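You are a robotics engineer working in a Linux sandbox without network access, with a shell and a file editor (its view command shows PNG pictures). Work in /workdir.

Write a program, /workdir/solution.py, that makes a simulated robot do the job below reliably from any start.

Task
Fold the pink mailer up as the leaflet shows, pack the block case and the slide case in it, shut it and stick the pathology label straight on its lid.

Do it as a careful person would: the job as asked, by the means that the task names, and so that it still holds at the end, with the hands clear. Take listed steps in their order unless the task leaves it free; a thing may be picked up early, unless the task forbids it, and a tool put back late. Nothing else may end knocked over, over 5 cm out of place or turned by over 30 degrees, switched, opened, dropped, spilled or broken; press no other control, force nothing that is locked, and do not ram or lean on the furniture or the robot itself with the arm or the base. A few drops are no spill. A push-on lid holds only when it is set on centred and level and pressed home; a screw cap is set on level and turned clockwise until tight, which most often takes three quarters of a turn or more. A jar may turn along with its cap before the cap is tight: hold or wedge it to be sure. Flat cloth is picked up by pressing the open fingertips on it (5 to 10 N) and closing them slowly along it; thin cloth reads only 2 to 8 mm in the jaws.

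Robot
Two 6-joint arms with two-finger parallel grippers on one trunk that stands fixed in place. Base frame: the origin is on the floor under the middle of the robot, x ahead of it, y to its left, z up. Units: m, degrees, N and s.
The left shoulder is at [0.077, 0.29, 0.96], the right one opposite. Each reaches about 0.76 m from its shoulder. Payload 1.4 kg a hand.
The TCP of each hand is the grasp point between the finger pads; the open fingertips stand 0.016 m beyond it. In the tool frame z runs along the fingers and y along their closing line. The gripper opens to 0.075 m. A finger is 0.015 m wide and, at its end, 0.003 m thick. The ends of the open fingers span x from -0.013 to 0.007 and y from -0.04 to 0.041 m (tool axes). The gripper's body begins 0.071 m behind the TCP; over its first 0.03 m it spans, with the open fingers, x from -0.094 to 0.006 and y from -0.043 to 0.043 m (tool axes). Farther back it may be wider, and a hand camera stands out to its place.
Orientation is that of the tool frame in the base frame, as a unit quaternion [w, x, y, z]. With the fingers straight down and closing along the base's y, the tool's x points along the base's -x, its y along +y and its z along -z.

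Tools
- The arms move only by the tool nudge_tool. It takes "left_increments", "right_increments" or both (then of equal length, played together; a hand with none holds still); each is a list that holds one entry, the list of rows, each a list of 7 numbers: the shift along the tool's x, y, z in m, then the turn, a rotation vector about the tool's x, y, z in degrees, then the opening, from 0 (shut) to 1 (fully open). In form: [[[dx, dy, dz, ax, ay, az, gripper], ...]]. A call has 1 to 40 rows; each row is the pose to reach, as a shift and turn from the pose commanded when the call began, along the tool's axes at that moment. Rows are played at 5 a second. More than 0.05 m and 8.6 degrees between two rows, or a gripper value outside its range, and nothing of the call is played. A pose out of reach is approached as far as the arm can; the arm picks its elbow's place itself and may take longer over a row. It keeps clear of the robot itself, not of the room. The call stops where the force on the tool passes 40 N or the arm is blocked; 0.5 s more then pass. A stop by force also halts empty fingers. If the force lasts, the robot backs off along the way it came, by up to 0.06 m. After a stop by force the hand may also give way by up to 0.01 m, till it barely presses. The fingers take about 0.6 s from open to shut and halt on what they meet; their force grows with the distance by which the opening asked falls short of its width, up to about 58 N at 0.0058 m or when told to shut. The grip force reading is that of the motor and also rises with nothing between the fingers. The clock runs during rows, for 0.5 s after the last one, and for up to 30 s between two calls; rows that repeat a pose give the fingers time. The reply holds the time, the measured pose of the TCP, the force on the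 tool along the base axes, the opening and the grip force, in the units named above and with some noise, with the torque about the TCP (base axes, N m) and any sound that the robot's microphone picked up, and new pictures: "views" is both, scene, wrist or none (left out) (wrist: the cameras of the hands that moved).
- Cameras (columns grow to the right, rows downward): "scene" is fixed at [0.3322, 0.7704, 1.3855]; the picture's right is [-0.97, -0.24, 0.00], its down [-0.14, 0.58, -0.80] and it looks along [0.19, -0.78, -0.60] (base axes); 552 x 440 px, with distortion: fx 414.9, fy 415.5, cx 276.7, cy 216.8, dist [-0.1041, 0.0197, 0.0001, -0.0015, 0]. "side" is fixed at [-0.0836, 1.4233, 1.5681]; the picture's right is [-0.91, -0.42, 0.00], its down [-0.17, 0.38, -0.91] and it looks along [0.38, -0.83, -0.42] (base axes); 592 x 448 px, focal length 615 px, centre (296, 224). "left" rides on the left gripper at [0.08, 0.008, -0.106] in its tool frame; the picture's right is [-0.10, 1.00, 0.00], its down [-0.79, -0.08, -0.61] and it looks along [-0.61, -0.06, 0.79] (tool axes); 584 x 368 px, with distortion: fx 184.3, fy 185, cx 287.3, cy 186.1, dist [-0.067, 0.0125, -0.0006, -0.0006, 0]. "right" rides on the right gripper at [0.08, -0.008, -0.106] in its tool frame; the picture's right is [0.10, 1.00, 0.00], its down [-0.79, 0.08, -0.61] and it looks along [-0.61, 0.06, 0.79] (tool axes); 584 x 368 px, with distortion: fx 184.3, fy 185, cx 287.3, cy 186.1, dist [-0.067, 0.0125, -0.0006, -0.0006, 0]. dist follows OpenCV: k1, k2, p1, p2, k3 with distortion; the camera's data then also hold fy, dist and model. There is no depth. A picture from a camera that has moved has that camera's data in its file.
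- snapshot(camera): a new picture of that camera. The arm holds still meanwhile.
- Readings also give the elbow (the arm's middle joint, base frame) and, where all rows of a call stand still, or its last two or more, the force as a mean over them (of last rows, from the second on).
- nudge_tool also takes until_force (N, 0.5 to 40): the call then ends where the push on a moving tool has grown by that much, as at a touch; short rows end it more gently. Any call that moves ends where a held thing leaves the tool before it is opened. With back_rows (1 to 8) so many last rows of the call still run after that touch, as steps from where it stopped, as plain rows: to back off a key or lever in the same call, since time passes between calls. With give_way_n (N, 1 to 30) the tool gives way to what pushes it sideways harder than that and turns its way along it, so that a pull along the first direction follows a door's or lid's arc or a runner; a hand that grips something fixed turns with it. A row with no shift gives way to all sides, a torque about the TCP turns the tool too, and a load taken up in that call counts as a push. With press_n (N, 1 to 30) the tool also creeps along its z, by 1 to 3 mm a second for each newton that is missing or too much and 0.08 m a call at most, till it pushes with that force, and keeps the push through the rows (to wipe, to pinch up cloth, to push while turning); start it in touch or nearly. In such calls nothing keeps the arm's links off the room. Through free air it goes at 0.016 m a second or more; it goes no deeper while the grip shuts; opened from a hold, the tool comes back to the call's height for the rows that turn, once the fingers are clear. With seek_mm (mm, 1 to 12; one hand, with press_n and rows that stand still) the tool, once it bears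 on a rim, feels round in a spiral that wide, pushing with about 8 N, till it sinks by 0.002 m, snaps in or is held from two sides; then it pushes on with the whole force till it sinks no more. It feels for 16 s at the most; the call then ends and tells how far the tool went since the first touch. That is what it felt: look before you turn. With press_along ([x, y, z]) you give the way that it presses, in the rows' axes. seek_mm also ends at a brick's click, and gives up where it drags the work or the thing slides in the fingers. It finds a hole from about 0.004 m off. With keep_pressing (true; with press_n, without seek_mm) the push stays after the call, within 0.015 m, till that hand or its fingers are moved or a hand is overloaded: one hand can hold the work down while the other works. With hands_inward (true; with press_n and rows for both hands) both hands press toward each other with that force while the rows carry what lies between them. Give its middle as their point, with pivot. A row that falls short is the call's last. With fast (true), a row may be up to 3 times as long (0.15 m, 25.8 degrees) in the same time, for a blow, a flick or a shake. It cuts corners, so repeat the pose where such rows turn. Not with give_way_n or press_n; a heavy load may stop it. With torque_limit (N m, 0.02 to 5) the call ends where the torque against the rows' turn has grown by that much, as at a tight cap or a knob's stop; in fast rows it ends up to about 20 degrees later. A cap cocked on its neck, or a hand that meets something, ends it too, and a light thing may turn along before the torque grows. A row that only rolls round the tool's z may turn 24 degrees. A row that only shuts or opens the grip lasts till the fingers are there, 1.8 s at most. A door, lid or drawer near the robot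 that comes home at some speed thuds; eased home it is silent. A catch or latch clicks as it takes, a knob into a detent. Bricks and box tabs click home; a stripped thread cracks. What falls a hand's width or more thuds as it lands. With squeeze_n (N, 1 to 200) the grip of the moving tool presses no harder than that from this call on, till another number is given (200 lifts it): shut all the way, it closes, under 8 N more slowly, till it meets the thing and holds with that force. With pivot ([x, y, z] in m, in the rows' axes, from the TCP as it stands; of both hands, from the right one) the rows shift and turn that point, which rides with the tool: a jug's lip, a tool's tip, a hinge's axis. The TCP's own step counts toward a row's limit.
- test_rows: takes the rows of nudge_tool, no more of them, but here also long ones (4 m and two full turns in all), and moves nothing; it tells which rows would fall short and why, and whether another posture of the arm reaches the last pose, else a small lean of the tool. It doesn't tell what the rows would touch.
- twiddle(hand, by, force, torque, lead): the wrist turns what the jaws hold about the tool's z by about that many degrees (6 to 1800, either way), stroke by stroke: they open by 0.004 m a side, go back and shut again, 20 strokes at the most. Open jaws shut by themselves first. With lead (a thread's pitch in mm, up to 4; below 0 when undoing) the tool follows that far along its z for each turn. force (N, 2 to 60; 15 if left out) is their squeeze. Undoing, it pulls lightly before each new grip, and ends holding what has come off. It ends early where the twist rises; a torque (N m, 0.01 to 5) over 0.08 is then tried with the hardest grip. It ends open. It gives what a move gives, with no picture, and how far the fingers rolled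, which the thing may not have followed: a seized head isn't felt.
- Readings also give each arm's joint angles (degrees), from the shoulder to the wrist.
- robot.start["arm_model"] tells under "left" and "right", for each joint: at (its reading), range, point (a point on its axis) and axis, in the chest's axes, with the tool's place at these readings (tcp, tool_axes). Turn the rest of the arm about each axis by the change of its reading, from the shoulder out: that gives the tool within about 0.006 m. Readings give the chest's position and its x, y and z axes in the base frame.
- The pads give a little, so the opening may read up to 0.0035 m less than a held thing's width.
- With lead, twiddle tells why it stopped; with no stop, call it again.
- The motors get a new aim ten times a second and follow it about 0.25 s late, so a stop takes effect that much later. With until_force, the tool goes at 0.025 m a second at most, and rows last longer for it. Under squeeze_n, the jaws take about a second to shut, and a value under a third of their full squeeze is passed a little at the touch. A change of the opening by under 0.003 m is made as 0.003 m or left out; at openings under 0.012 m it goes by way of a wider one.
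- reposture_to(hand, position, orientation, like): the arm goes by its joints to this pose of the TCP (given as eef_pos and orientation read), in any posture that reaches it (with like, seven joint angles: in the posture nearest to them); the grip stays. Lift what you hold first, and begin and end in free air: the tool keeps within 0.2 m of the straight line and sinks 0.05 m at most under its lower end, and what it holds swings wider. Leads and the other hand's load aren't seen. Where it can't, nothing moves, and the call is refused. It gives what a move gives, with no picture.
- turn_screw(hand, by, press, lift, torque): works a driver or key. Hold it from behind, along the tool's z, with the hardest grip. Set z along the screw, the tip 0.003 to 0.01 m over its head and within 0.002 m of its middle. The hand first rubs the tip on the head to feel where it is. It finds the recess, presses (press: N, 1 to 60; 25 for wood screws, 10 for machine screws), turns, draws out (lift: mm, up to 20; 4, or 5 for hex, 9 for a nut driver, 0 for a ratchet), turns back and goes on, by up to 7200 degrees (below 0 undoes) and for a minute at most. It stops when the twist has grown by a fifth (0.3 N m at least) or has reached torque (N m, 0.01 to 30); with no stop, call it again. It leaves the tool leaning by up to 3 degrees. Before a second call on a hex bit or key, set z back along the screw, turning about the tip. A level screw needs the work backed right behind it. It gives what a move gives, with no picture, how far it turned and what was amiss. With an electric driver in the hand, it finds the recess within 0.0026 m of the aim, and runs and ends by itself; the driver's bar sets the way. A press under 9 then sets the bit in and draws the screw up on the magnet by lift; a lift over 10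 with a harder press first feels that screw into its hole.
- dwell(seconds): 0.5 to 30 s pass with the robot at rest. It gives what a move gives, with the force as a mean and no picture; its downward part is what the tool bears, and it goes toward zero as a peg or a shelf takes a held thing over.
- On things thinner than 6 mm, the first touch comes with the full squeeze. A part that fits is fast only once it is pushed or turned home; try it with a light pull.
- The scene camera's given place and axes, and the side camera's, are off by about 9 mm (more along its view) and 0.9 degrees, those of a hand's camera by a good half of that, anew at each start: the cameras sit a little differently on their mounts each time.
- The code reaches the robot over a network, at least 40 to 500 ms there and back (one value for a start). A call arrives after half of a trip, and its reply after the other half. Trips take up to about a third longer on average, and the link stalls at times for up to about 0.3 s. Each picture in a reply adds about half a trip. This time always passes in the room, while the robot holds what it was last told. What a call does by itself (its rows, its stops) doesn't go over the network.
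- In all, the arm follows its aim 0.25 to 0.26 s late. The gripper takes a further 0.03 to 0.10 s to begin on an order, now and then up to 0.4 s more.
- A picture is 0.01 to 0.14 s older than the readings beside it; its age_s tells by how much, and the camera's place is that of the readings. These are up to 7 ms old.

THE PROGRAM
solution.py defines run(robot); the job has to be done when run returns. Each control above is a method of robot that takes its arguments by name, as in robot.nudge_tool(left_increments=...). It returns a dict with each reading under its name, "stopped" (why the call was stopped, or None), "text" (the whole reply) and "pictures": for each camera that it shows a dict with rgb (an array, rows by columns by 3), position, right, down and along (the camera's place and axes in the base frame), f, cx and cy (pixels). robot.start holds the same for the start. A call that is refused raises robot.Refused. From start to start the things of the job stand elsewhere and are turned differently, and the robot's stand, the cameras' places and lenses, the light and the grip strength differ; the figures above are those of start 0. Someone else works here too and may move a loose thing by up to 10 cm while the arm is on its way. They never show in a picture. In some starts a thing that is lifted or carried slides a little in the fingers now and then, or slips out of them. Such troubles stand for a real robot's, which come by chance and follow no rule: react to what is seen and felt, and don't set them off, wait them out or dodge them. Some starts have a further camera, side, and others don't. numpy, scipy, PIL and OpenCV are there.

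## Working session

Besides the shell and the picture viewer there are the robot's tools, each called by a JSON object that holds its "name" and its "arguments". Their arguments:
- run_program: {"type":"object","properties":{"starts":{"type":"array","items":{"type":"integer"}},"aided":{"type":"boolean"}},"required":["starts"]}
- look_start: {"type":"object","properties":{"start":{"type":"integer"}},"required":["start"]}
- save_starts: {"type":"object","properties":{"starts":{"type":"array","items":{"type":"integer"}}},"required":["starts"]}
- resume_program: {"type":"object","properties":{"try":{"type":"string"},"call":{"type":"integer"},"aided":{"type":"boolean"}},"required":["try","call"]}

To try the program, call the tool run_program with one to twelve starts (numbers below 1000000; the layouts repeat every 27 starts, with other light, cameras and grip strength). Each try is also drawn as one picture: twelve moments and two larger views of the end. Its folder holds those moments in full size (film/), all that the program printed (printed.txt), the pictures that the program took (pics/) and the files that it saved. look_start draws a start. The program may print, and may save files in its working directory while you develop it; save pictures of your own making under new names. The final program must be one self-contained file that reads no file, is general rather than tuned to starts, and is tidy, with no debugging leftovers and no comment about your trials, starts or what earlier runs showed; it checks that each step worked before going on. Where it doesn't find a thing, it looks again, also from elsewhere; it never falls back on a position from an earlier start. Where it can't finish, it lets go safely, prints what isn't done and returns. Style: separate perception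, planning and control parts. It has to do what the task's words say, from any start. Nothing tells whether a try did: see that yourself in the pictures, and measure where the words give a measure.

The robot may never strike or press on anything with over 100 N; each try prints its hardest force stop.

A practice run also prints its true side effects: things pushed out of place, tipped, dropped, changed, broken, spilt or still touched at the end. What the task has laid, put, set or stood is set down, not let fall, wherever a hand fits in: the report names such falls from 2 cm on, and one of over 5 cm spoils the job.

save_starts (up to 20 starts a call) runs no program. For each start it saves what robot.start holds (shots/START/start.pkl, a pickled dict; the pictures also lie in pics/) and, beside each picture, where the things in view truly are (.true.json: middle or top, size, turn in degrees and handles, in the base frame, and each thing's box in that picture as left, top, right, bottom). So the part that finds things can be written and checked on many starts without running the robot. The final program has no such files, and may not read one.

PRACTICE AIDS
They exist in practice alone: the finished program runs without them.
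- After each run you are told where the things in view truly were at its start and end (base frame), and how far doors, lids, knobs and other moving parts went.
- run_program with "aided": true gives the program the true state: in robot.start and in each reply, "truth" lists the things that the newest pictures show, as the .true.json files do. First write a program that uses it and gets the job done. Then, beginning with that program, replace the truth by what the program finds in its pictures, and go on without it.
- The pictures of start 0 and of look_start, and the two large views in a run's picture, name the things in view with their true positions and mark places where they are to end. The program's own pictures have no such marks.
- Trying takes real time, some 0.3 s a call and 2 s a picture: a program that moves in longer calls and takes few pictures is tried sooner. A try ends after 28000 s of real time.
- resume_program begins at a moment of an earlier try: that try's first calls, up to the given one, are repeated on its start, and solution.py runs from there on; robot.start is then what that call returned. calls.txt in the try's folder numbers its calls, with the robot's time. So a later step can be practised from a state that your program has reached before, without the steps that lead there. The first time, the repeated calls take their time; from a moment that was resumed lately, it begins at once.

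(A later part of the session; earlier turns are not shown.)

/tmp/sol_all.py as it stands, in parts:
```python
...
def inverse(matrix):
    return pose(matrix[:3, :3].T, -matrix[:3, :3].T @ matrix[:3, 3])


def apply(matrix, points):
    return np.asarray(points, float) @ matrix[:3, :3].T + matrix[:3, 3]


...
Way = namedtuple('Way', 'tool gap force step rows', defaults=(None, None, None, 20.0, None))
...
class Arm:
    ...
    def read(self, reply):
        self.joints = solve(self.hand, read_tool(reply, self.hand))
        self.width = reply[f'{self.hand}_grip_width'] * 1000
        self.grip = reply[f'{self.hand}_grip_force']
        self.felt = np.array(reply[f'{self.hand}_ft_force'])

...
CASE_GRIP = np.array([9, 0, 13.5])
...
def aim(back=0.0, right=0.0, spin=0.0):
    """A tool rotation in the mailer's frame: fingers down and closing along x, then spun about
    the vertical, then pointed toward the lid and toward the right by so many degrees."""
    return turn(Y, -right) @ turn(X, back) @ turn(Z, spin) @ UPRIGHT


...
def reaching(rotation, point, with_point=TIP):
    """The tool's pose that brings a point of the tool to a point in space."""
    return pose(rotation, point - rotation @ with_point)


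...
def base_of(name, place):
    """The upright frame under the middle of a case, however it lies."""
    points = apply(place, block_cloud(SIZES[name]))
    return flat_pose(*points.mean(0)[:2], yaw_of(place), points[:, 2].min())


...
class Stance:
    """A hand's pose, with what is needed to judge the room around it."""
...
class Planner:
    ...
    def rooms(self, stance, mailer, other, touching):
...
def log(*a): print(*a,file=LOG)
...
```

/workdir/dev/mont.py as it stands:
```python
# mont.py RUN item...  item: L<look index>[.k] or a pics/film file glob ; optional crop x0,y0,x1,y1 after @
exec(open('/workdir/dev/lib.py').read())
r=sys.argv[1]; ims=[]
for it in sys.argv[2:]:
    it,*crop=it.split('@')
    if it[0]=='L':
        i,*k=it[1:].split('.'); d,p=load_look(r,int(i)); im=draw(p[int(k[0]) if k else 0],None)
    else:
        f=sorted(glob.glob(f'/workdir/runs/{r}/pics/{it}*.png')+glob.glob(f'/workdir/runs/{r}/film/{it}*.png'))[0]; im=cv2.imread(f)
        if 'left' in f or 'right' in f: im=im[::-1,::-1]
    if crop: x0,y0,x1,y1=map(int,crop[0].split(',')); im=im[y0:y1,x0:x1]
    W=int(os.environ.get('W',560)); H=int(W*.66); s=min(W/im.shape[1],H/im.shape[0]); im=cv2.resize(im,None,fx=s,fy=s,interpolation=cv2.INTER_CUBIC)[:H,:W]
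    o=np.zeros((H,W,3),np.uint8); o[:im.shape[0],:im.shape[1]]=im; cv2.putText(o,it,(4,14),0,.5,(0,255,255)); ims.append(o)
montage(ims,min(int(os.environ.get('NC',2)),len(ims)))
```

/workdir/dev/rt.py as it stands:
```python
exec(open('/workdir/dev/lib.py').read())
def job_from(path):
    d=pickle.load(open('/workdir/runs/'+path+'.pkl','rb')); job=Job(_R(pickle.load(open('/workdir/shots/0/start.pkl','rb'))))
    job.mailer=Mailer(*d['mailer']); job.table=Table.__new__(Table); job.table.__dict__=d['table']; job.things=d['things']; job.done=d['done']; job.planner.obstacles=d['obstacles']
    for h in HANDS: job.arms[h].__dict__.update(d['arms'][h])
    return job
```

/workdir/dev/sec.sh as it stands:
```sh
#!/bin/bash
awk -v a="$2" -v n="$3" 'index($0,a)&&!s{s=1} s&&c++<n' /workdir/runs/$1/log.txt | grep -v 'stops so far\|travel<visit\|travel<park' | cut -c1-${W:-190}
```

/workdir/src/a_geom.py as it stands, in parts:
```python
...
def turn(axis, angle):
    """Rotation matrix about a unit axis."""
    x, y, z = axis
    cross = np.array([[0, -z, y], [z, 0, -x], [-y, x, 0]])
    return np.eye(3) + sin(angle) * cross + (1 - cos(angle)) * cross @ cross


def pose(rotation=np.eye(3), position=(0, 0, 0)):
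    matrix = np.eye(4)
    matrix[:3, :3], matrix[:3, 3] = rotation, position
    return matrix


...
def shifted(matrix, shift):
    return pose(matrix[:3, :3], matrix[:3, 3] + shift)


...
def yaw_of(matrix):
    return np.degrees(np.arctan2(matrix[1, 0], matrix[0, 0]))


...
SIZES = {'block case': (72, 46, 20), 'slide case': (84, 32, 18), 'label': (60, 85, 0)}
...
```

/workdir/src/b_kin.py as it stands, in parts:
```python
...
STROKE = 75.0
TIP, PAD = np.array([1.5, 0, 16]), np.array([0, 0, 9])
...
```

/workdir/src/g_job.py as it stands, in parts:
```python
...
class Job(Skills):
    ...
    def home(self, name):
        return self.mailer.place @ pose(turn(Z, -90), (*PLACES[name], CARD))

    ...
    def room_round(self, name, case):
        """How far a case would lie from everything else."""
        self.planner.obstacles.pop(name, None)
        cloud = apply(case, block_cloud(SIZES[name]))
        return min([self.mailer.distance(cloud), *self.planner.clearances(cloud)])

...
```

```bash
cd /workdir; dev/sec.sh 085_start101 '== making the left wall' 90 | cut -c1-210 | tail -62
```

```text
 SEE#35 0.71 1s [419.8 66.3 -89.7] moved[-0.4 0.4 0.0]0.7 F=92 B=87 RFE=90 RBE=90 RO=90 RT=86 RI=94 LFE=94 LBE=84 LO=12 LT=9 LI=5
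   true M(421 63 1|-90 t0) F=88 B=87 RFE=90 RBE=90 RO=90 RT=81 RI=100 LFE=94 LBE=77? LO=18? LT=12? | err [-3.3 -1.2 -1.6]0.3  F=4 RT=5 LI=4 RI=-6
   choose 7 roll_over<close_side<close_left 5 [30] [163.  83.  20.   7.  94.  15.  34. 288. 282. 289. 275.]
   247 travel<roll_over L[-213 2 26] e[-3.2 -0.5 0.3] F[-1 2 0] w10.1
   248 roll_over<close_side L[-82 -6 93] e[0.6 -5.1 -5.4] F[-2 1 2] w61.5
   249 roll_over<close_side L[-66 -7 51] e[-4.8 -5.7 -6.4] F[-0 -1 2] w52.9
   250 roll_over<close_side L[-72 -6 31] e[-6.9 -4.3 -3.4] F[1 1 2] w31.5
   251 roll_over<close_side L[-79 -4 28] e[-0.4 -3.0 5.0] F[2 -5 10] w11.3 g8
   252 lock_side<close_side L[-76 -4 25] e[3.3 0.8 0.6] F[1 -1 2] w16.4
   >> 254 heard: click
   254 lock_side<close_side L[-80 -4 19] e[-0.6 -0.1 -2.5] F[-0 -6 22] w9.5 g19
   255 lock_side<close_side L[-80 -7 17] e[-0.7 -3.1 -2.0] F[1 -2 22] w8.6 g51
   256 let_go<close_left L[-77 -38 90] e[1.4 4.4 2.1] F[1 1 0] w23.5
   258 let_go<close_left R[81 -41 90] e[-2.6 2.4 -0.8] F[-2 2 1] w23.5
 SEE#36 0.66 3s [417.1 62.8 -90.4] moved[3.5 -2.7 0.0]-0.7 F=91 B=88 RFE=90 RBE=90 RO=89 RT=84 RI=94 LFE=90 LBE=90 LO=91 LT=86 LI=94
   true M(421 62 1|-90 t0) F=89 B=89 RFE=90 RBE=90 RO=90 RT=81 RI=99 LFE=89 LBE=90? LO=90? LT=83 LI=96? | err [-0.8 -3.9 -1.6]-0.4  LT=3 RT=3 RI=-5
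== sliding the box into place | call 261 615s
   choose 20 fit_beside<hold_wall<shift_box 1 [None] [162. 128.  20. 380.  94.  40.  34. 266. 260. 267. 253.]
   263 travel<approach L[-41 -51 85] e[-1.3 -0.2 -2.7] F[-1 -1 -0] w26.7
 SEE#37 0.61 0s [418.7 62.6 -90.0] moved[0.1 1.5 0.0]0.4 F=88 B=89 RFE=90 RBE=90 RO=89 RT=84 RI=94 LFE=90 LBE=90 LO=91 LT=86 LI=94
   true M(421 62 1|-90 t0) F=89 B=89 RFE=90 RBE=90? RO=90? RT=81 RI=99? LFE=89 LBE=90 LO=90 LT=83 LI=96 | err [-0.6 -2.3 -1.6]-0.0  LT=3 LI=-3 RT=3
   266 hold_wall<shift_box L[-41 -54 44] e[-1.7 -3.2 -2.8] F[-0 0 1] w26.7
   267 settle<hold_wall L[-40 -48 48] e[-0.1 3.0 0.7] F[-0 -1 0] w26.7
   268 settle<hold_wall L[-39 -50 48] e[0.6 0.5 0.6] F[0 0 0] w26.7
   269 hold_wall<shift_box L[-42 -51 46] e[-2.3 -0.0 -1.7] F[1 1 16] w2.5 g51
   270 shift_box L[2 -58 48] e[-1.2 0.4 0.6] F[-2 -1 3] w2.5 g50
   271 let_go<shift_box L[-40 -49 91] e[-0.2 1.6 -1.1] F[-0 0 -2] w26.5
 SEE#38 0.70 0s [410.3 22.2 -89.9] moved[-2.2 0.3 0.0]0.1 F=95 B=88 RFE=90 RBE=90 RO=89 RT=84 RI=94 LFE=90 LBE=90 LO=91 LT=86 LI=94
   true M(413 21 1|-90 t0) F=90 B=89? RFE=90 RBE=90? RO=90? RT=81 RI=99? LFE=90 LBE=89 LO=90 LT=83 LI=96 | err [-1.2 -2.7 -1.6]0.1  LT=3 F=5 LI=-3 RT=3
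== packing the block case | call 274 642s
   choose 0 plan_grip<hover<pack 60 [0, 0, 10, 30] [177.  81.  20.  50.  53.   0.   7. 161. 171. 180.]
 FAILURE the block case lies too close to something plan_grip<hover<pack
   choose 1 drag_free<pack 4 ['.'] [119. 212.  20. 397.  67.   1.  53.  25.  52.  86.]
   276 travel<drag_free R[260 150 26] e[1.0 -4.2 -0.4] F[-1 -4 8] w0.0 g39
   277 rise<drag_free R[211 151 79] e[1.3 5.1 2.5] F[-0 -0 -0] w0.0 g40
 THING#39 block case 0.18 [561.9 -194.1 744.6]-86.1 err[-2.9 1.1 -3.4]-0.1
== packing the block case | call 278 657s
   choose 7 plan_grip<hover<pack 31 [15, 180, 0, 30] [199.  81.  20.  50.  57.   7.   7. 146. 153. 180.]
   280 travel<hover R[210 150 60] e[0.5 -1.5 2.1] F[0 -0 0] w74.8
 THING#40 block case 0.22 [561.2 -201.6 744.7]-86.5 err[4.6 -0.2 -3.3]-0.5
   choose 2 plan_grip<hover<pack 60 [15, 180, 0, 38] [180.  72.  20.  50.  38.   4.   2. 147. 164. 194.]
 FAILURE the block case lies too close to something plan_grip<hover<pack
   choose 1 drag_free<pack 4 ['.'] [118. 207.  20. 372.  67.   1.  21.  33.  54.  87.]
   283 travel<drag_free R[223 147 26] e[-0.6 -3.3 -0.4] F[0 -5 8] w0.0 g39
   284 rise<drag_free R[177 148 79] e[2.2 6.2 2.9] F[2 0 -0] w0.0 g40
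 THING#41 block case 0.71 [558.1 -158.7 744.7]-85.0 err[-2.2 1.3 -3.3]0.0
== packing the block case | call 285 681s
   choose 7 plan_grip<hover<pack 31 [15, 180, 0, 30] [199.  81.  20.  50.  57.   7.   7. 146. 153. 180.]
   287 travel<hover R[175 147 59] e[0.5 -0.4 0.9] F[1 -4 -0] w75.0
 THING#42 block case 0.07 NONE
 THING#43 block case 0.19 [557.6 -163.2 744.5]-84.7 err[2.2 0.4 -3.5]0.3
   choose 7 plan_grip<hover<pack 31 [15, 180, 0, 30] [199.  81.  20.  50.  57.   7.   7. 146. 153. 180.]
   choose 7 plan_grip<hover<pack 31 [15, 180, 0, 30] [199.  81.  20.  50.  57.   7.   7. 146. 153. 180.]
   292 travel<hover R[176 157 76] e[-2.8 9.8 18.4] F[2 3 6] w75.0
 THING#44 block case 0.28 [555.4 -160.2 745.6]-84.9 err[-1.0 -1.5 -2.4]0.1
   choose 7 plan_grip<hover<pack 31 [15, 180, 0, 30] [199.  81.  20.  50.  57.   7.   7. 146. 153. 180.]
   choose 7 plan_grip<hover<pack 31 [15, 180, 0, 30] [199.  81.  20.  50.  57.   7.   7. 146. 153. 180.]
   294 travel<hover R[176 157 75] e[0.4 12.5 16.2] F[2 4 10] w75.0
 THING#45 block case 0.24 [555.0 -162.0 744.4]-84.7 err[0.8 -2.1 -3.6]0.3
   choose 7 plan_grip<hover<pack 31 [15, 180, 0, 30] [199.  81.  20.  50.  57.   7.   7. 146. 153. 180.]
 FAILURE the block case does not stay in place hover<pack
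 SEE#46 0.16 2s NONE
```

View /workdir/runs/085_start101/film.png

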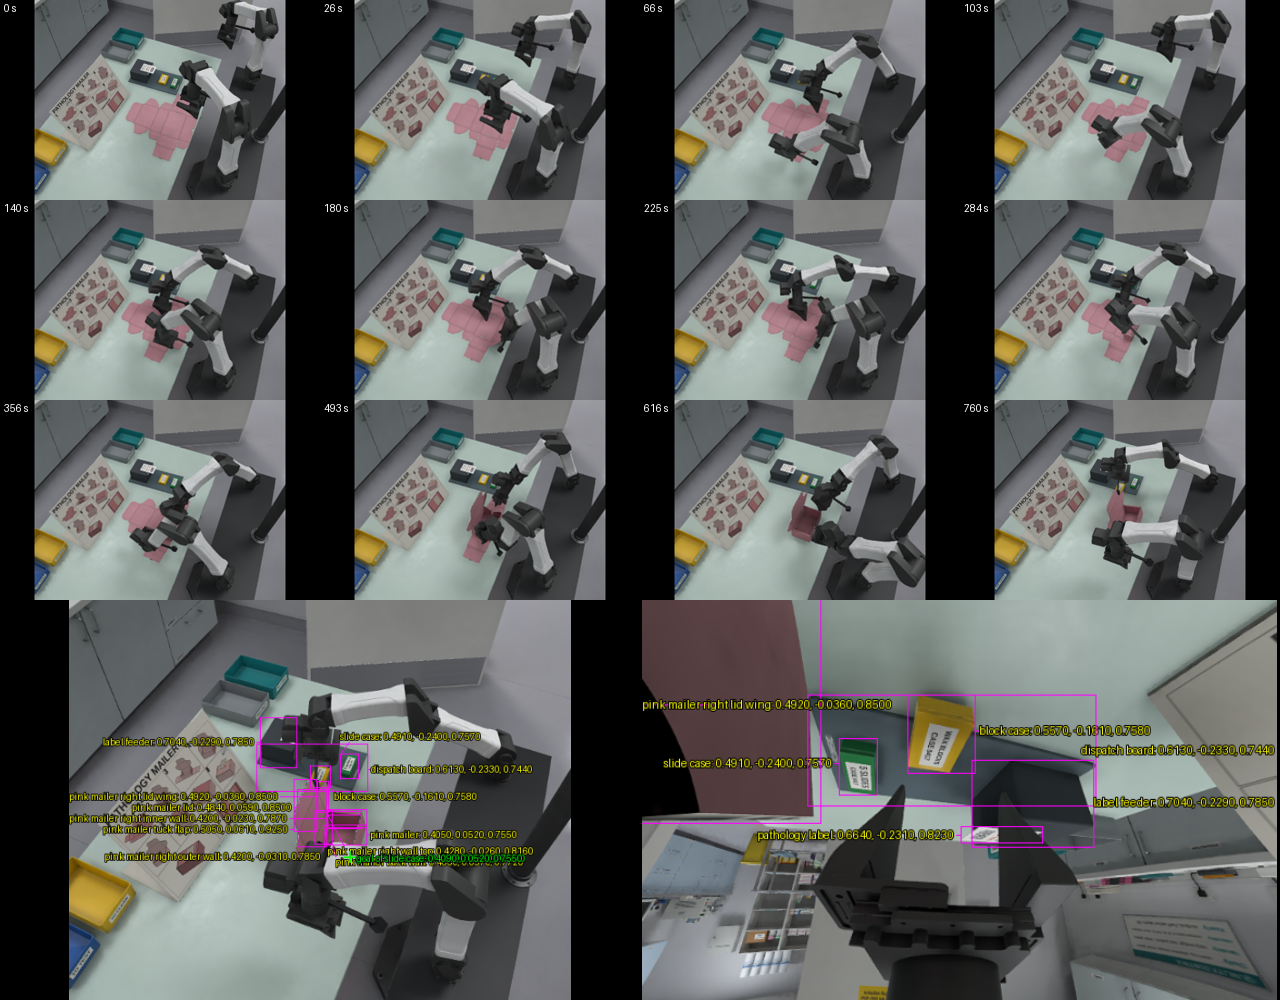

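```bash
cd /workdir; tail -22 runs/085_start101/log.txt | cut -c1-200; sed -n '/^class Stance/,$p' src/e_plan.py; sed -n 1,78p src/e_plan.py | grep -v '^$'
```

```text
 SEE#46 0.16 2s NONE
   301 travel<visit L[-63 -33 171] e[-0.0 0.8 -3.3] F[-0 -1 -1] w26.5
 SEE#47 0.19 2s NONE
   304 travel<visit L[-81 -63 155] e[-1.2 -1.5 0.2] F[0 2 1] w26.5
 SEE#48 0.14 2s NONE
 FAILURE no free way for the right hand route<travel<visit
 FAILURE no free way for the right hand route<travel<visit
 FAILURE no free way for the right hand route<travel<visit
 FAILURE no free way for the right hand route<travel<visit
 FAILURE no free way for the right hand route<travel<visit
 FAILURE no free way for the right hand route<travel<visit
 FAILURE no free way for the right hand route<travel<visit
   307 travel<park L[-319 -102 173] e[-1.0 -0.4 -2.2] F[0 -2 -0] w26.5
 FAILURE no free way for the right hand route<travel<visit
 FAILURE no free way for the right hand route<travel<visit
 FAILURE no free way for the right hand route<travel<visit
 FAILURE no free way for the right hand route<travel<visit
 FAILURE the mailer is not to be seen look
   308 travel<park L[-318 -102 177] e[0.1 -0.7 1.5] F[-1 1 -1] w26.5
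 FAILURE no free way for the right hand route<travel<park
   309 travel<park L[-318 -101 174] e[-0.3 -0.1 -1.7] F[1 -1 -0] w26.5
== end call 309 760s M(405 52 15|-85 t15) F=90? B=90 RFE=90 RBE=90 RO=90 RT=81 RI=99 LFE=89? LBE=90? LO=90? LT=83? LI=96?
class Stance:
    """A hand's pose, with what is needed to judge the room around it."""

    def __init__(self, arm, tool, gap=0.0, force=NO_FORCE, load=NO_LOAD):
        hand = arm.hand
        self.hand, self.tool, self.gap, self.force = hand, tool, gap, force
        self.joint_room = joint_room(hand, tool)
        if self.joint_room < -6:
            return
        joints = solve(hand, tool)
        strain = yielding(hand, joints, force) if force.any() else 0
        excess = max(1, np.linalg.norm(strain) / MOST_STRAIN)
        self.force, self.command = force / excess, forward(hand, joints - arm.offsets + strain / excess)
        self.joint_room = min(self.joint_room + 3, joint_room(hand, self.command))
        self.cloud = apply(tool, np.vstack([hand_cloud(gap), load]))
        self.centres = arm_spheres(hand, tool)[:13]

    def room_beside(self, other):
        if min(self.joint_room, other.joint_room) < -6:
            return -50.0
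        room = arms_apart({self.hand: self.command, other.hand: other.command})
        room = max(room - 36, (room - 5) / 5)
        if apart(self.tool, other.tool)[0] > 450:
            return room
        for first, second in ((self, other), (other, self)):
            tree = cKDTree(first.cloud)
            room = min(room, (tree.query(second.centres)[0] - RADII[:13]).min())
        return min(room, tree.query(self.cloud, distance_upper_bound=60)[0].min() - 8, 50)


class Planner:
    """Judges poses and finds ways through free air."""

    def __init__(self, arms):
        self.arms = arms
        self.obstacles = {}
        self.caution = 0

    def avoid(self, name, place):
        """Keep the hands off a case, or off the label and the feeder under it."""
        if name == 'label':
            self.obstacles['label'] = place @ pose(position=-15 * Z), np.divide(SIZES[name], 2) + (6, 6, 20)
            self.obstacles['feeder'] = place @ pose(position=(0, 40, -37)), np.array([50, 55, 37])
        else:
            self.obstacles[name] = place @ pose(position=SIZES[name][2] / 2 * Z), np.divide(SIZES[name], 2)

    def clearances(self, cloud):
        return [(abs(apply(inverse(place), cloud)) - half_size).max(1).min() for place, half_size in self.obstacles.values()]

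    def stance(self, hand):
        arm = self.arms[hand]
        return Stance(arm, arm.goal, arm.gap, arm.force)

    def rooms(self, stance, mailer, other, touching):
        if stance.joint_room < -6:
            return [stance.joint_room - 20]
        cloud, fingers = stance.cloud, 2 * len(FINGER_CLOUD)
        rooms = [3 * stance.joint_room, off_trunk(stance.hand, stance.command),
                 mailer.distance(stance.centres[-7:]) - 20, stance.room_beside(other or self.stance(OTHER[stance.hand]))]
        if touching is None:
            rooms += [cloud[:, 2].min() - mailer.place[2, 3], mailer.distance(cloud)]
        else:
            rooms += [cloud[fingers:, 2].min() - mailer.place[2, 3], mailer.distance(cloud[fingers:]),
                      2 * mailer.distance(cloud[:fingers][SHANK], touching) + 3]
        return rooms + self.clearances(cloud)

    def room(self, stance, mailer, other=None, touching=None):
        """The least room around a hand, in mm. The fingers may touch the panels named."""
        return min(self.rooms(stance, mailer, other, touching))

    def trial(self, hand, scenes):
        """The room in each scene of some work, with the other hand where it is."""
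        for way, mailer, touched in scenes:
            yield self.room(Stance(self.arms[hand], *way[:3]), mailer, None, touched)

    def choose(self, options, trial, enough=14):
        """The first option with room enough in all that trial yields for it, else the roomiest."""
        most, best = -np.inf, None
        for option in options:
            least = np.inf
            for room in trial(*option):
                least = min(least, room)
                if least <= most:
                    break
            else:
                most, best = least, option
            if most >= enough + self.caution:
                break
        if most < 0:
            raise NoRoom('there is no room for the hands')
        return best

    def stroke(self, table, mailer, stop):
        """How far toward a stop both hands can drag the blank, and their poses row by row."""
        start, z = place_of(mailer), mailer.place[2, 3]
        spots = [np.array([x, y, CARD]) for name, x, y in PRESS_SPOTS if mailer.point(name, x, y)[2] < z + CARD]

        def moment(share, lean, *pair):
            place = flat_pose(*(start + share * (stop - start)), z)
            return place, {hand: reaching(facing(hand, 20, lean, 0), apply(place, spot))
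                           for hand, spot in zip(HANDS, pair)}

        def worth(share, lean, *pair):
            tips = placed(np.array(pair), np.linspace(start, start + share * (stop - start), 5))
            if table.inside(tips).min() < 18 or (tips[:, 0, 1] - tips[:, 1, 1]).min() < 90:
                return 0
            stretch = np.linalg.norm(tips - [shoulder(hand)[:2] for hand in HANDS], axis=2).max()
            return 400 + 200 * share + min(np.linalg.norm(pair[0] - pair[1]), 300) - 0.5 * stretch - lean

        def trial(share, *option):
            for part in (0, share, share / 2):
                place, tools = moment(part, *option)
                left, right = (Stance(self.arms[hand], shifted(tool, 5 * Z)) for hand, tool in tools.items())
                yield min(self.room(one, Mailer(place, mailer.angles), other, PANELS) for one, other in ((left, right), (right, left)))

        most = min(1, 65 / (abs(stop[2] - start[2]) + 1))
        options = [(share * most, lean, *pair) for share, lean, pair in product((1, 0.7, 0.4), (20, 38), permutations(spots, 2))]
        options = sorted((option for option in options if worth(*option)), key=lambda option: -worth(*option))
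        share, *option = self.choose(options[:150], trial, enough=10)
        count = int(share * np.linalg.norm((stop - start) * (1, 1, 3)) / 9) + 3
        return moment(share, *option)[0], [moment(part, *option)[1] for part in np.linspace(0, share, count)]

    def joint_line(self, hand, start, end):
        first, last = solve(hand, start), solve(hand, end)
        count = int(max(apart(start, end)[0] / 35, abs(last - first).max() / 6.5)) + 1
        return [forward(hand, first + (last - first) * (step + 1) / count) for step in range(count)]

    def route(self, hand, goal, gap, mailer, load=NO_LOAD):
        """Ways from where the hand is to a goal, around whatever stands between."""
        arm = self.arms[hand]
        if joint_room(hand, goal) < -6:
            raise Failure(f'a place is out of the {hand} arm\'s reach')
        wide = max(gap, arm.gap, arm.width)

        def raised(tool, rise):
            for back in (0, 30, 60, 100):
                above = shifted(tool, rise * Z + back * unit((shoulder(hand) - tool[:3, 3]) * (1, 1, 0)))
                if joint_room(hand, above) > 0:
                    return [above]
            return []

        def before(tool):
            front = shifted(tool, mailer.place[:3, :3] @ (0, -70, 30))
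            return [front] if joint_room(hand, front) > 0 else []

        detours = [[]] + [raised(arm.goal, first) + middle + raised(goal, second)
                          for middle in ([], [PARK[hand]])
                          for first, second in ((40, 40), (0, 90), (90, 0), (90, 90), (160, 160))]
        detours += [[PARK[hand], *before(goal)], [*before(arm.goal), PARK[hand]], before(arm.goal) + before(goal)]
        detours += [[backed_off(arm.goal, 60), *detour] for detour in detours[:5]
                    if joint_room(hand, backed_off(arm.goal, 60)) > 0]
        other = self.stance(OTHER[hand])

        def room_at(tool):
            return self.room(Stance(self.arms[hand], tool, wide, load=load), mailer, other)

        # A way may be as tight as its ends are, but only near them.
        ends = [(end, room_at(end) - 1) for end in (arm.goal, goal)]
        best = (-np.inf, None)
        for detour in detours:
            stops = [arm.goal, *detour, goal]
            tools = [tool for a, b in zip(stops, stops[1:]) for tool in self.joint_line(hand, a, b)]
            rooms = np.array([room_at(tool) for tool in tools])
            wanted = np.array([min(14, *(np.interp(apart(tool, end)[0], (50, 110), (room, max(room, 8))) for end, room in ends))
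                               for tool in tools])
            if (rooms >= np.minimum(wanted, 2)).all() and min(rooms - wanted) > best[0]:
                best = (min(rooms - wanted), tools)
            if best[0] >= 0:
                break
        if best[1] is None:
            raise Failure(f'no free way for the {hand} hand')
        return [Way(tool, gap, NO_FORCE, rows=1) for tool in best[1]]


# ----------------------------------------------------------------------------------------------
# Planning
# ----------------------------------------------------------------------------------------------
UPRIGHT = np.array([[0, -1, 0], [-1, 0, 0], [0, 0, -1.0]])
PARK = {hand: pose(DOWN, (310, -340 * SIDES[hand], 930)) for hand in HANDS}
FLAT_HELD = ('floor', 'left outer', 'right outer')
SHANK = np.tile(FINGER_CLOUD[:, 2] < 2, 2)
LIFT_LEANS = ((0, 12), (0, 22), (12, 22), (20, 26))
LIFT_GAP = 42.0
CREASE_MOMENT = 1.45
NO_LOAD = np.zeros((0, 3))
SQUARE = -90
CASE_GRIP = np.array([9, 0, 13.5])
BLANK_PLACE, BOX_PLACE = (413, 45), (410, 20)
PRESS_SPOTS = [('lid', 0, 165), ('tuck', 0, 242), ('back', 0, 83), ('front', 0, -80), ('floor', 0, 0)] + [
    (f'{side} {name}', sign * x, y) for side, sign in SIDES.items()
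    for name, x, y in (('inner', 184, 0), ('outer', 115, 0), ('front ear', 102, -80), ('back ear', 102, 80), ('wing', 95, 170))]
# A moment of some work: the hand's place, the mailer's shape and the panels that are touched.
Scene = namedtuple('Scene', 'way mailer touched')
def aim(back=0.0, right=0.0, spin=0.0):
    """A tool rotation in the mailer's frame: fingers down and closing along x, then spun about
    the vertical, then pointed toward the lid and toward the right by so many degrees."""
    return turn(Y, -right) @ turn(X, back) @ turn(Z, spin) @ UPRIGHT
def facing(hand, back, inward, spin):
    """The same in the base frame, mirrored for the left hand."""
    return turn(Z, SQUARE) @ aim(back, -SIDES[hand] * inward, SIDES[hand] * spin)
def reaching(rotation, point, with_point=TIP):
    """The tool's pose that brings a point of the tool to a point in space."""
    return pose(rotation, point - rotation @ with_point)
def backed_off(tool, distance):
    return shifted(tool, -distance * tool[:3, 2])
def viewpoint(rotation, target, distance):
    """The tool's pose from which its camera has a point, so far off, well clear of the fingers."""
    return reaching(rotation, target, np.array([80 - distance * sin(14), 0, distance * cos(14) - 106]))
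def finger_point(rotation, facing, gap, depth=0.0):
    """The point of the tool, so far up the fingers, that meets a flap first when moved a given way.
    With open jaws it lies on the trailing finger's pad, with shut jaws on the leading side."""
    z = TIP[2] - depth
    back, thickness = np.interp(z, FINGER_Z, FINGER_BACK), np.interp(z, FINGER_Z, FINGER_THICKNESS)
    along, across = facing @ rotation[:, :2]
    y = -np.sign(across) * gap / 2 if gap else np.clip(20 * across, -thickness, thickness)
    return np.array([np.clip(TIP[0] + 40 * along, back, 7), y, z])
def block_cloud(size):
    """Points all over a block that stands on the origin."""
    steps = [np.linspace(-half, half, int(half / 4) + 2) for half in np.divide(size, 2)]
    return np.array(list(product(*steps))) + (0, 0, size[2] / 2)
def base_of(name, place):
    """The upright frame under the middle of a case, however it lies."""
    points = apply(place, block_cloud(SIZES[name]))
    return flat_pose(*points.mean(0)[:2], yaw_of(place), points[:, 2].min())
def crease_moment(name):
    """The moment in N mm that it takes to fold a crease."""
    _, _, (x, y, _), outline = PANELS[name]
    return CREASE_MOMENT * np.ptp(outline @ (y, -x))
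def rest_angle(angle):
```

```bash
cd /workdir; NC=3 W=450 python3 dev/mont.py 085_start101 L40.0 L41.0 L42.0 L43.0 L44.0 L46.0; grep -n "def hand_cloud" -A28 src/[ab]_*.py | cut -d- -f3-
```

```text
src/b_kin.py:105:def hand_cloud(gap):
    """Points on the hand's surface in the tool frame, with the jaws that far apart."""
    finger = FINGER_CLOUD + (0, gap / 2, 0)
    return np.vstack([finger, finger * (1, -1, 1), BODY_CLOUD])


def arm_spheres(hand, tool):
    """Centres of the spheres by which the robot keeps its forearm, wrist and hand clear."""
    joints = solve(hand, tool)
    _, pitch, yaw, rotation = links(hand, joints)
    swing = turn(Z, SIDES[hand] * joints[0])
    forearm = pose(swing @ turn(Y, joints[1] + joints[2] - 90), pitch)
    wrist = pose(swing @ turn(Y, joints[1:4].sum() - 180), yaw)
    return np.vstack([apply(forearm, FOREARM_SPHERES), apply(wrist, WRIST_SPHERES),
                      apply(pose(rotation, yaw), HAND_SPHERES)])


def arms_apart(tools):
    """The room left before the robot would hold one arm off the other."""
    left, right = (arm_spheres(hand, tools[hand]) for hand in HANDS)
    return (np.linalg.norm(left[:, None] - right, axis=2) - RADII[:, None] - RADII).min()


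def off_trunk(hand, tool):
    """The room left before the robot would hold an arm off its trunk."""
    centres = arm_spheres(hand, tool)[len(FOREARM_SPHERES):]
    x, y, z = centres.T
    return min((np.linalg.norm(np.maximum([x - front, abs(y) - half_width, z - top], 0), axis=0)
                - RADII[len(FOREARM_SPHERES):]).min() for front, half_width, top in TRUNK_BLOCKS)
```

View /workdir/v/a.png

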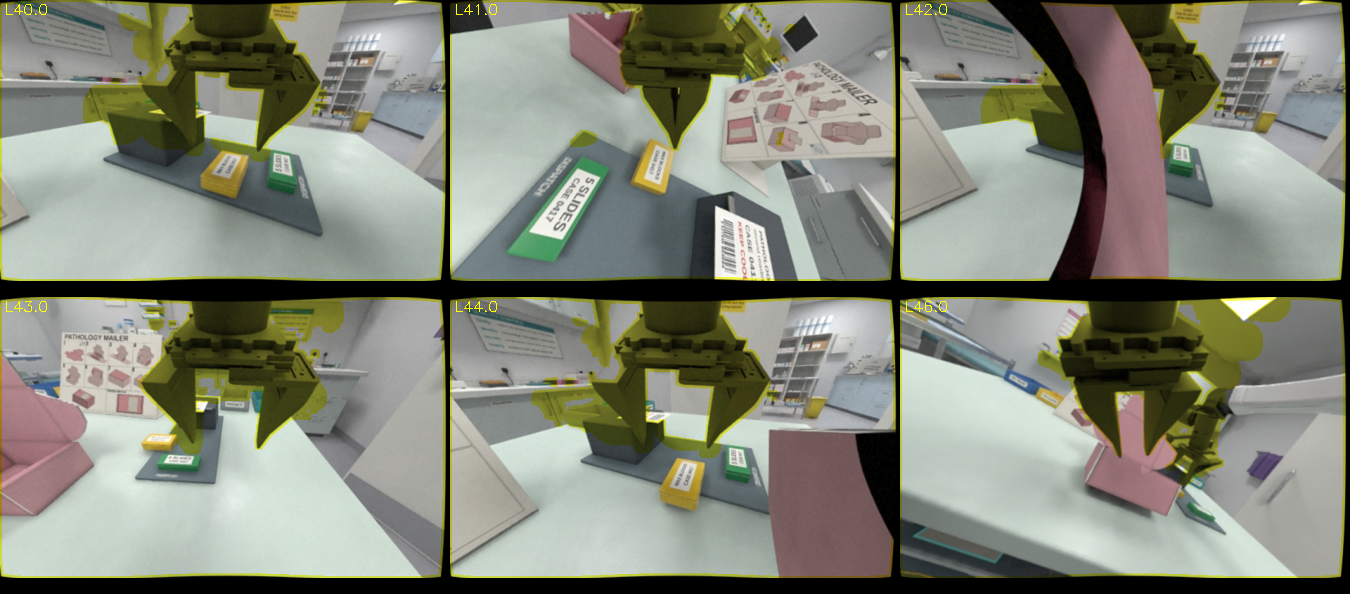

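```bash
cd /workdir; grep -c "too close" runs/08[345]_*/log.txt | grep -v ":0" | tr '\n' ' '; grep -n "BODY_CLOUD\b" -B12 -A8 src/b_kin.py | sed -n 1,45p | cut -d- -f2- | cut -c1-170; grep -n "def distance" -A14 src/a_geom.py; cat > dev/t4.py <<'E'
exec(open('/workdir/dev/rt.py').read())
job=job_from(sys.argv[1]); name='block case'; hand='right'; self=job
case=job.things[name]; print({k:(v[:3,3],yaw_of(v)) for k,v in job.things.items()}, job.room_round(name,case), list(job.planner.obstacles))
foot=base_of(name,case)
def squared(skew, flip): return foot @ pose(turn(Z, flip)) @ reaching(turn(Z, skew), CASE_GRIP, CASE_GRIP)
def around(place, play, tilt, lean): return Way(place @ reaching(turn(Z, 90) @ aim(lean, tilt), CASE_GRIP, PAD), min(SIZES[name][1] + play, STROKE), step=10)
for skew,flip,tilt,lean in product((0,15),(0,180),(0,10),(30,38,24)):
    o=[]
    for way,h in product((around(squared(skew, flip), 20 + abs(skew) / 2, tilt,lean), around(self.home(name), 12, tilt,lean)),(0,50)):
        r=np.array(self.planner.rooms(Stance(self.arms[hand], shifted(way.tool, h * Z), way.gap), self.mailer, None, ())); o.append('%5.1f@%d'%(r.min(),r.argmin()))
    print(skew,flip,tilt,lean,*o)
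E
python3 dev/t4.py 085_start101/ck_274
```

```text
runs/083_start59/log.txt:1 runs/084_start107/log.txt:1 runs/084_start84/log.txt:2 runs/084_start92/log.txt:2 runs/084_start94/log.txt:1 runs/084_start95/log.txt:1 runs/085_start101/log.txt:2 runs/085_start102/log.txt:3 runs/085_start63/log.txt:1 runs/085_start89/log.txt:3 runs/085_start90/log.txt:1     return np.array(points)


def body_cloud():
    palm = [(x, y, z) for x in np.linspace(-95, 8, 12) for y in np.linspace(-44, 44, 10)
            for z in (-60, -74, -88, -101) if z == -60 or abs(y) == 44 or x in (-95, 8)]
    wrist = [(-44 + 32 * cos(a), 32 * sin(a), z) for a in range(0, 360, 30) for z in range(-110, -200, -14)]
    camera = [(x, y, z) for x in (68, 81, 94) for y in (-22, -8, 8, 22) for z in (-92, -110, -128)]
    stalk = [(x, 0, -125) for x in range(-10, 68, 10)]
    return np.array(palm + wrist + camera + stalk, float)


102:FINGER_CLOUD, BODY_CLOUD = finger_cloud(), body_cloud()


def hand_cloud(gap):
    """Points on the hand's surface in the tool frame, with the jaws that far apart."""
    finger = FINGER_CLOUD + (0, gap / 2, 0)
1, 1), BODY_CLOUD])


def arm_spheres(hand, tool):
    """Centres of the spheres by which the robot keeps its forearm, wrist and hand clear."""
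    joints = solve(hand, tool)
    _, pitch, yaw, rotation = links(hand, joints)
    swing = turn(Z, SIDES[hand] * joints[0])
    forearm = pose(swing @ turn(Y, joints[1] + joints[2] - 90), pitch)
199:    def distance(self, points, skip=()):
200-        """The least distance from some points to the card."""
201-        least = np.inf
202-        for name, frame in self.frames().items():
203-            if name in skip:
204-                continue
205-            outline = PANELS[name].outline
206-            local = apply(inverse(frame), points) - (0, 0, HALF_CARD)
207-            beside = np.maximum(outline.min(0) - local[:, :2], local[:, :2] - outline.max(0))
208-            local = local[np.maximum(beside.max(1), abs(local[:, 2])) < min(least, 40)]
209-            if len(local):
210-                beside = np.maximum(outline_distance(outline, local[:, :2]), 0)
211-                least = min(least, np.hypot(beside, local[:, 2]).min())
212-        return min(least - HALF_CARD, 40)
213-
{'block case': (array([ 564.9, -236.7,  744.5]), np.float64(-86.90807748910433)), 'slide case': (array([ 492.8, -240.9,  745.9]), np.float64(-87.13842837315053)), 'label': (array([ 661.9, -232.6,  822.9]), np.float64(-86.89210858446249))} 25.570509352209 ['slide case', 'label', 'feeder']
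0 0 0 30  -7.4@8   5.2@8   6.7@5  11.3@5
0 0 0 38  -5.8@8   4.6@8   1.7@6  20.0@2
0 0 0 24  -7.4@8   6.2@8  -1.4@5   0.2@5
0 0 10 30   2.6@8  10.5@8   0.4@5  11.1@5
0 0 10 38   3.4@8   9.2@8   0.1@6  20.0@2
0 0 10 24   2.6@8  10.8@8  -1.5@5  -0.1@5
0 180 0 30  -6.3@8   3.0@0   6.7@5  11.3@5
0 180 0 38  -6.1@0 -110.0@0   1.7@6  20.0@2
0 180 0 24  -6.7@8   6.2@8  -1.4@5   0.2@5
0 180 10 30 -110.0@0 -110.0@0   0.4@5  11.1@5
0 180 10 38 -110.0@0 -110.0@0   0.1@6  20.0@2
0 180 10 24 -110.0@0 -110.0@0  -1.5@5  -0.1@5
15 0 0 30 -15.0@8 -110.0@0   6.7@5  11.3@5
15 0 0 38 -110.0@0 -110.0@0   1.7@6  20.0@2
15 0 0 24 -14.2@8  -3.7@0  -1.4@5   0.2@5
15 0 10 30  -7.0@8   4.5@8   0.4@5  11.1@5
15 0 10 38  -6.4@8   3.5@8   0.1@6  20.0@2
15 0 10 24  -6.0@8   5.8@8  -1.5@5  -0.1@5
15 180 0 30  -6.4@8   5.2@8   6.7@5  11.3@5
15 180 0 38  -4.3@8   6.1@8   1.7@6  20.0@2
15 180 0 24  -8.1@8   4.5@8  -1.4@5   0.2@5
15 180 10 30 -110.0@0 -110.0@0   0.4@5  11.1@5
15 180 10 38 -110.0@0 -110.0@0   0.1@6  20.0@2
15 180 10 24 -110.0@0 -110.0@0  -1.5@5  -0.1@5
```

```bash
cd /workdir; diff <(sed -n '/def plan_grip/,/def room_round/p' bak/083/g_job.py) <(sed -n '/def plan_grip/,/def room_round/p' src/g_job.py); diff <(grep "PLACES =\|SHOVES =" bak/083/*.py | cut -d: -f2-) <(grep "PLACES =\|SHOVES =" src/*.py| cut -d: -f2-); cat > dev/t4.py <<'E'
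exec(open('/workdir/dev/rt.py').read())
import re
for r in sorted(glob.glob('runs/'+sys.argv[1])):
    m=re.search(r'== packing the block case \| call (\d+)',open(r+'/log.txt').read())
    if not m: continue
    job=job_from(r[5:]+'/ck_'+m.group(1)); name='block case'; hand='right'; self=job
    case=job.things[name]; foot=base_of(name,case)
    def squared(skew, flip): return foot @ pose(turn(Z, flip)) @ reaching(turn(Z, skew), CASE_GRIP, CASE_GRIP)
    def around(place, play, tilt, lean): return Way(place @ reaching(turn(Z, 90) @ aim(lean, tilt), CASE_GRIP, PAD), min(SIZES[name][1] + play, STROKE), step=10)
    def rm(way): 
        r=[np.array(self.planner.rooms(Stance(self.arms[hand], shifted(way.tool, h * Z), way.gap), self.mailer, None, ())) for h in (0,50)]; r=min(r,key=np.min); return r.min(),r.argmin()
    o=[]
    for skew,flip,tilt,lean in ((0,0,0,30),(0,0,6,32),(0,0,10,34),(0,0,14,36),(-10,0,6,32),(-10,0,10,34)):
        o.append('%4.0f@%d/%2.0f@%d'%(*rm(around(squared(skew, flip), 20 + abs(skew) / 2, tilt,lean)),*rm(around(self.home(name), 12, tilt,lean))))
    print(r[11:].ljust(9),*o,apply(inverse(job.things['label']),case[:3,3])[:2],case[:2,3].round())
E
python3 dev/t4.py '08[45]_*'
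```

```text
16,17c16,18
<         foot = base_of(name, case)
<         if self.room_round(name, case) < 16 and self.tries[f'packing the {name}'] < 3:
---
>         foot, crowded = base_of(name, case), self.room_round(name, case) < 16
>         option = self.planner.choose(product((0, -15, 15, -30, 30), (0, 180), (0, 10), (30, 38, 24)), trial, enough=5 - self.planner.caution)
>         if (crowded or min(trial(*option)) < 3) and self.tries[f'packing the {name}'] < 4:
19d19
<         option = self.planner.choose(product((0, -15, 15, -30, 30), (0, 180), (0, 10), (30, 38, 24)), trial, enough=5)
1a2
> SHOVES = {'block case': 7, 'slide case': 15}
art107    -110@0/ 7@6 -110@0/ 4@5    3@9/ 2@5    7@7/-0@5    1@9/ 4@5    5@8/ 2@5 [ -0.8 -96.2] [ 633. -186.]
art81       -5@9/ 5@6    1@9/ 4@5    5@9/ 2@5    7@7/ 0@5    3@9/ 4@5    6@8/ 2@5 [ -2.  -99.4] [ 548. -188.]
art84       -5@9/ 4@6    1@9/ 0@5    4@9/-0@5    7@7/ 1@5    3@9/ 0@5    7@8/-0@5 [ -3.3 -98.8] [ 548. -150.]
art88       -7@9/ 7@6   -1@9/ 5@5    3@9/ 2@5    7@7/ 1@5   -0@9/ 5@5    5@9/ 2@5 [  5.2 -96. ] [ 475. -119.]
art92       -6@9/ 7@5   -1@9/ 0@5    3@9/ 0@6    7@7/ 1@5    2@9/ 0@5    7@9/ 0@6 [ -6.3 -98.8] [ 511. -199.]
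art93       -7@9/ 6@6   -2@9/ 4@5    2@9/ 2@5    6@9/ 0@5    0@9/ 4@5    5@9/ 2@5 [ -2.1 -96.8] [ 544. -245.]
art94       -8@9/ 5@6   -3@9/ 4@5    2@9/ 2@5    5@9/-0@5   -2@9/ 4@5    3@9/ 2@5 [  9.2 -94.1] [ 538. -273.]
art95       -6@9/ 5@6   -0@9/ 3@5    3@9/ 1@5    7@7/-1@5    2@9/ 3@5    6@9/ 1@5 [ -0.8 -97.6] [ 554. -232.]
art96       -7@9/ 5@6   -1@9/ 3@5    3@9/ 1@5    7@7/-1@5    1@9/ 3@5    6@9/ 1@5 [ -2.5 -97.8] [ 558. -249.]
art97     -110@0/ 6@6   -1@9/ 4@5    2@9/ 2@5    6@9/-0@5    1@9/ 4@5    6@8/ 2@5 [ -4.5 -96.5] [ 602. -133.]
art99       -7@9/ 6@6   -1@9/ 4@5    3@9/ 2@5    7@7/ 0@5    1@9/ 4@5    6@9/ 2@5 [ -3.1 -97.3] [ 559. -149.]
art101      -7@9/ 7@5   -1@9/ 0@5    3@9/ 0@5    7@7/ 2@5    1@9/ 0@5    6@8/ 0@5 [ -1.1 -97.1] [ 565. -237.]
art102      -6@9/ 6@6    0@9/ 0@5    4@9/-0@5    7@7/ 1@5    2@9/ 0@5    7@8/-0@5 [ -0.4 -98.1] [ 528. -242.]
art103      -5@9/ 6@6    2@9/ 4@5    6@9/ 2@5    7@7/ 0@5    3@9/ 4@5    6@8/ 2@5 [  0.1 -99.8] [ 494. -246.]
art104      -7@9/ 6@6   -0@9/ 4@5    4@9/ 2@5    7@7/-0@5    1@9/ 4@5    7@9/ 2@5 [ -0.2 -97.8] [ 532. -253.]
art105      -6@9/ 9@6   -1@9/ 4@5    4@9/ 2@5    7@7/ 0@5    2@9/ 4@5    7@9/ 2@5 [ -5.4 -98.2] [ 585. -157.]
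art106      -5@9/ 7@6   -0@9/ 4@5    4@9/ 1@5    7@7/-0@5    3@9/ 4@5    8@9/ 1@5 [ -3.9 -99.6] [ 528. -191.]
art63     -110@0/ 7@5 -110@0/ 0@5 -110@0/ 1@5    7@7/ 2@5 -110@0/ 0@5    7@8/ 1@5 [ -5.2 -98.1] [ 641. -111.]
art86        1@9/ 5@6    8@8/ 4@5    7@8/ 2@5    4@8/-0@5    5@8/ 4@5    4@8/ 2@5 [   2.6 -106.1] [ 530. -302.]
art89       -5@9/ 5@6    1@9/ 0@5    5@9/ 0@5    7@7/ 1@5    3@9/ 0@5    6@8/ 0@5 [ -2.6 -99. ] [ 519. -163.]
art90     -110@0/ 7@5 -110@0/ 0@5 -110@0/ 1@5    7@7/ 2@6 -110@0/ 0@5    7@8/ 1@5 [ -5.  -97.6] [ 642. -111.]
art94       -7@9/ 7@6   -1@9/ 3@5    2@9/ 1@5    7@7/-1@5    1@9/ 3@5    6@9/ 1@5 [ -2.4 -98. ] [ 538. -272.]
art98       -4@9/ 6@6    2@9/ 4@5    6@9/ 2@5    7@7/ 0@5    4@9/ 4@5    6@8/ 2@5 [   0.7 -100.2] [ 534. -286.]
```

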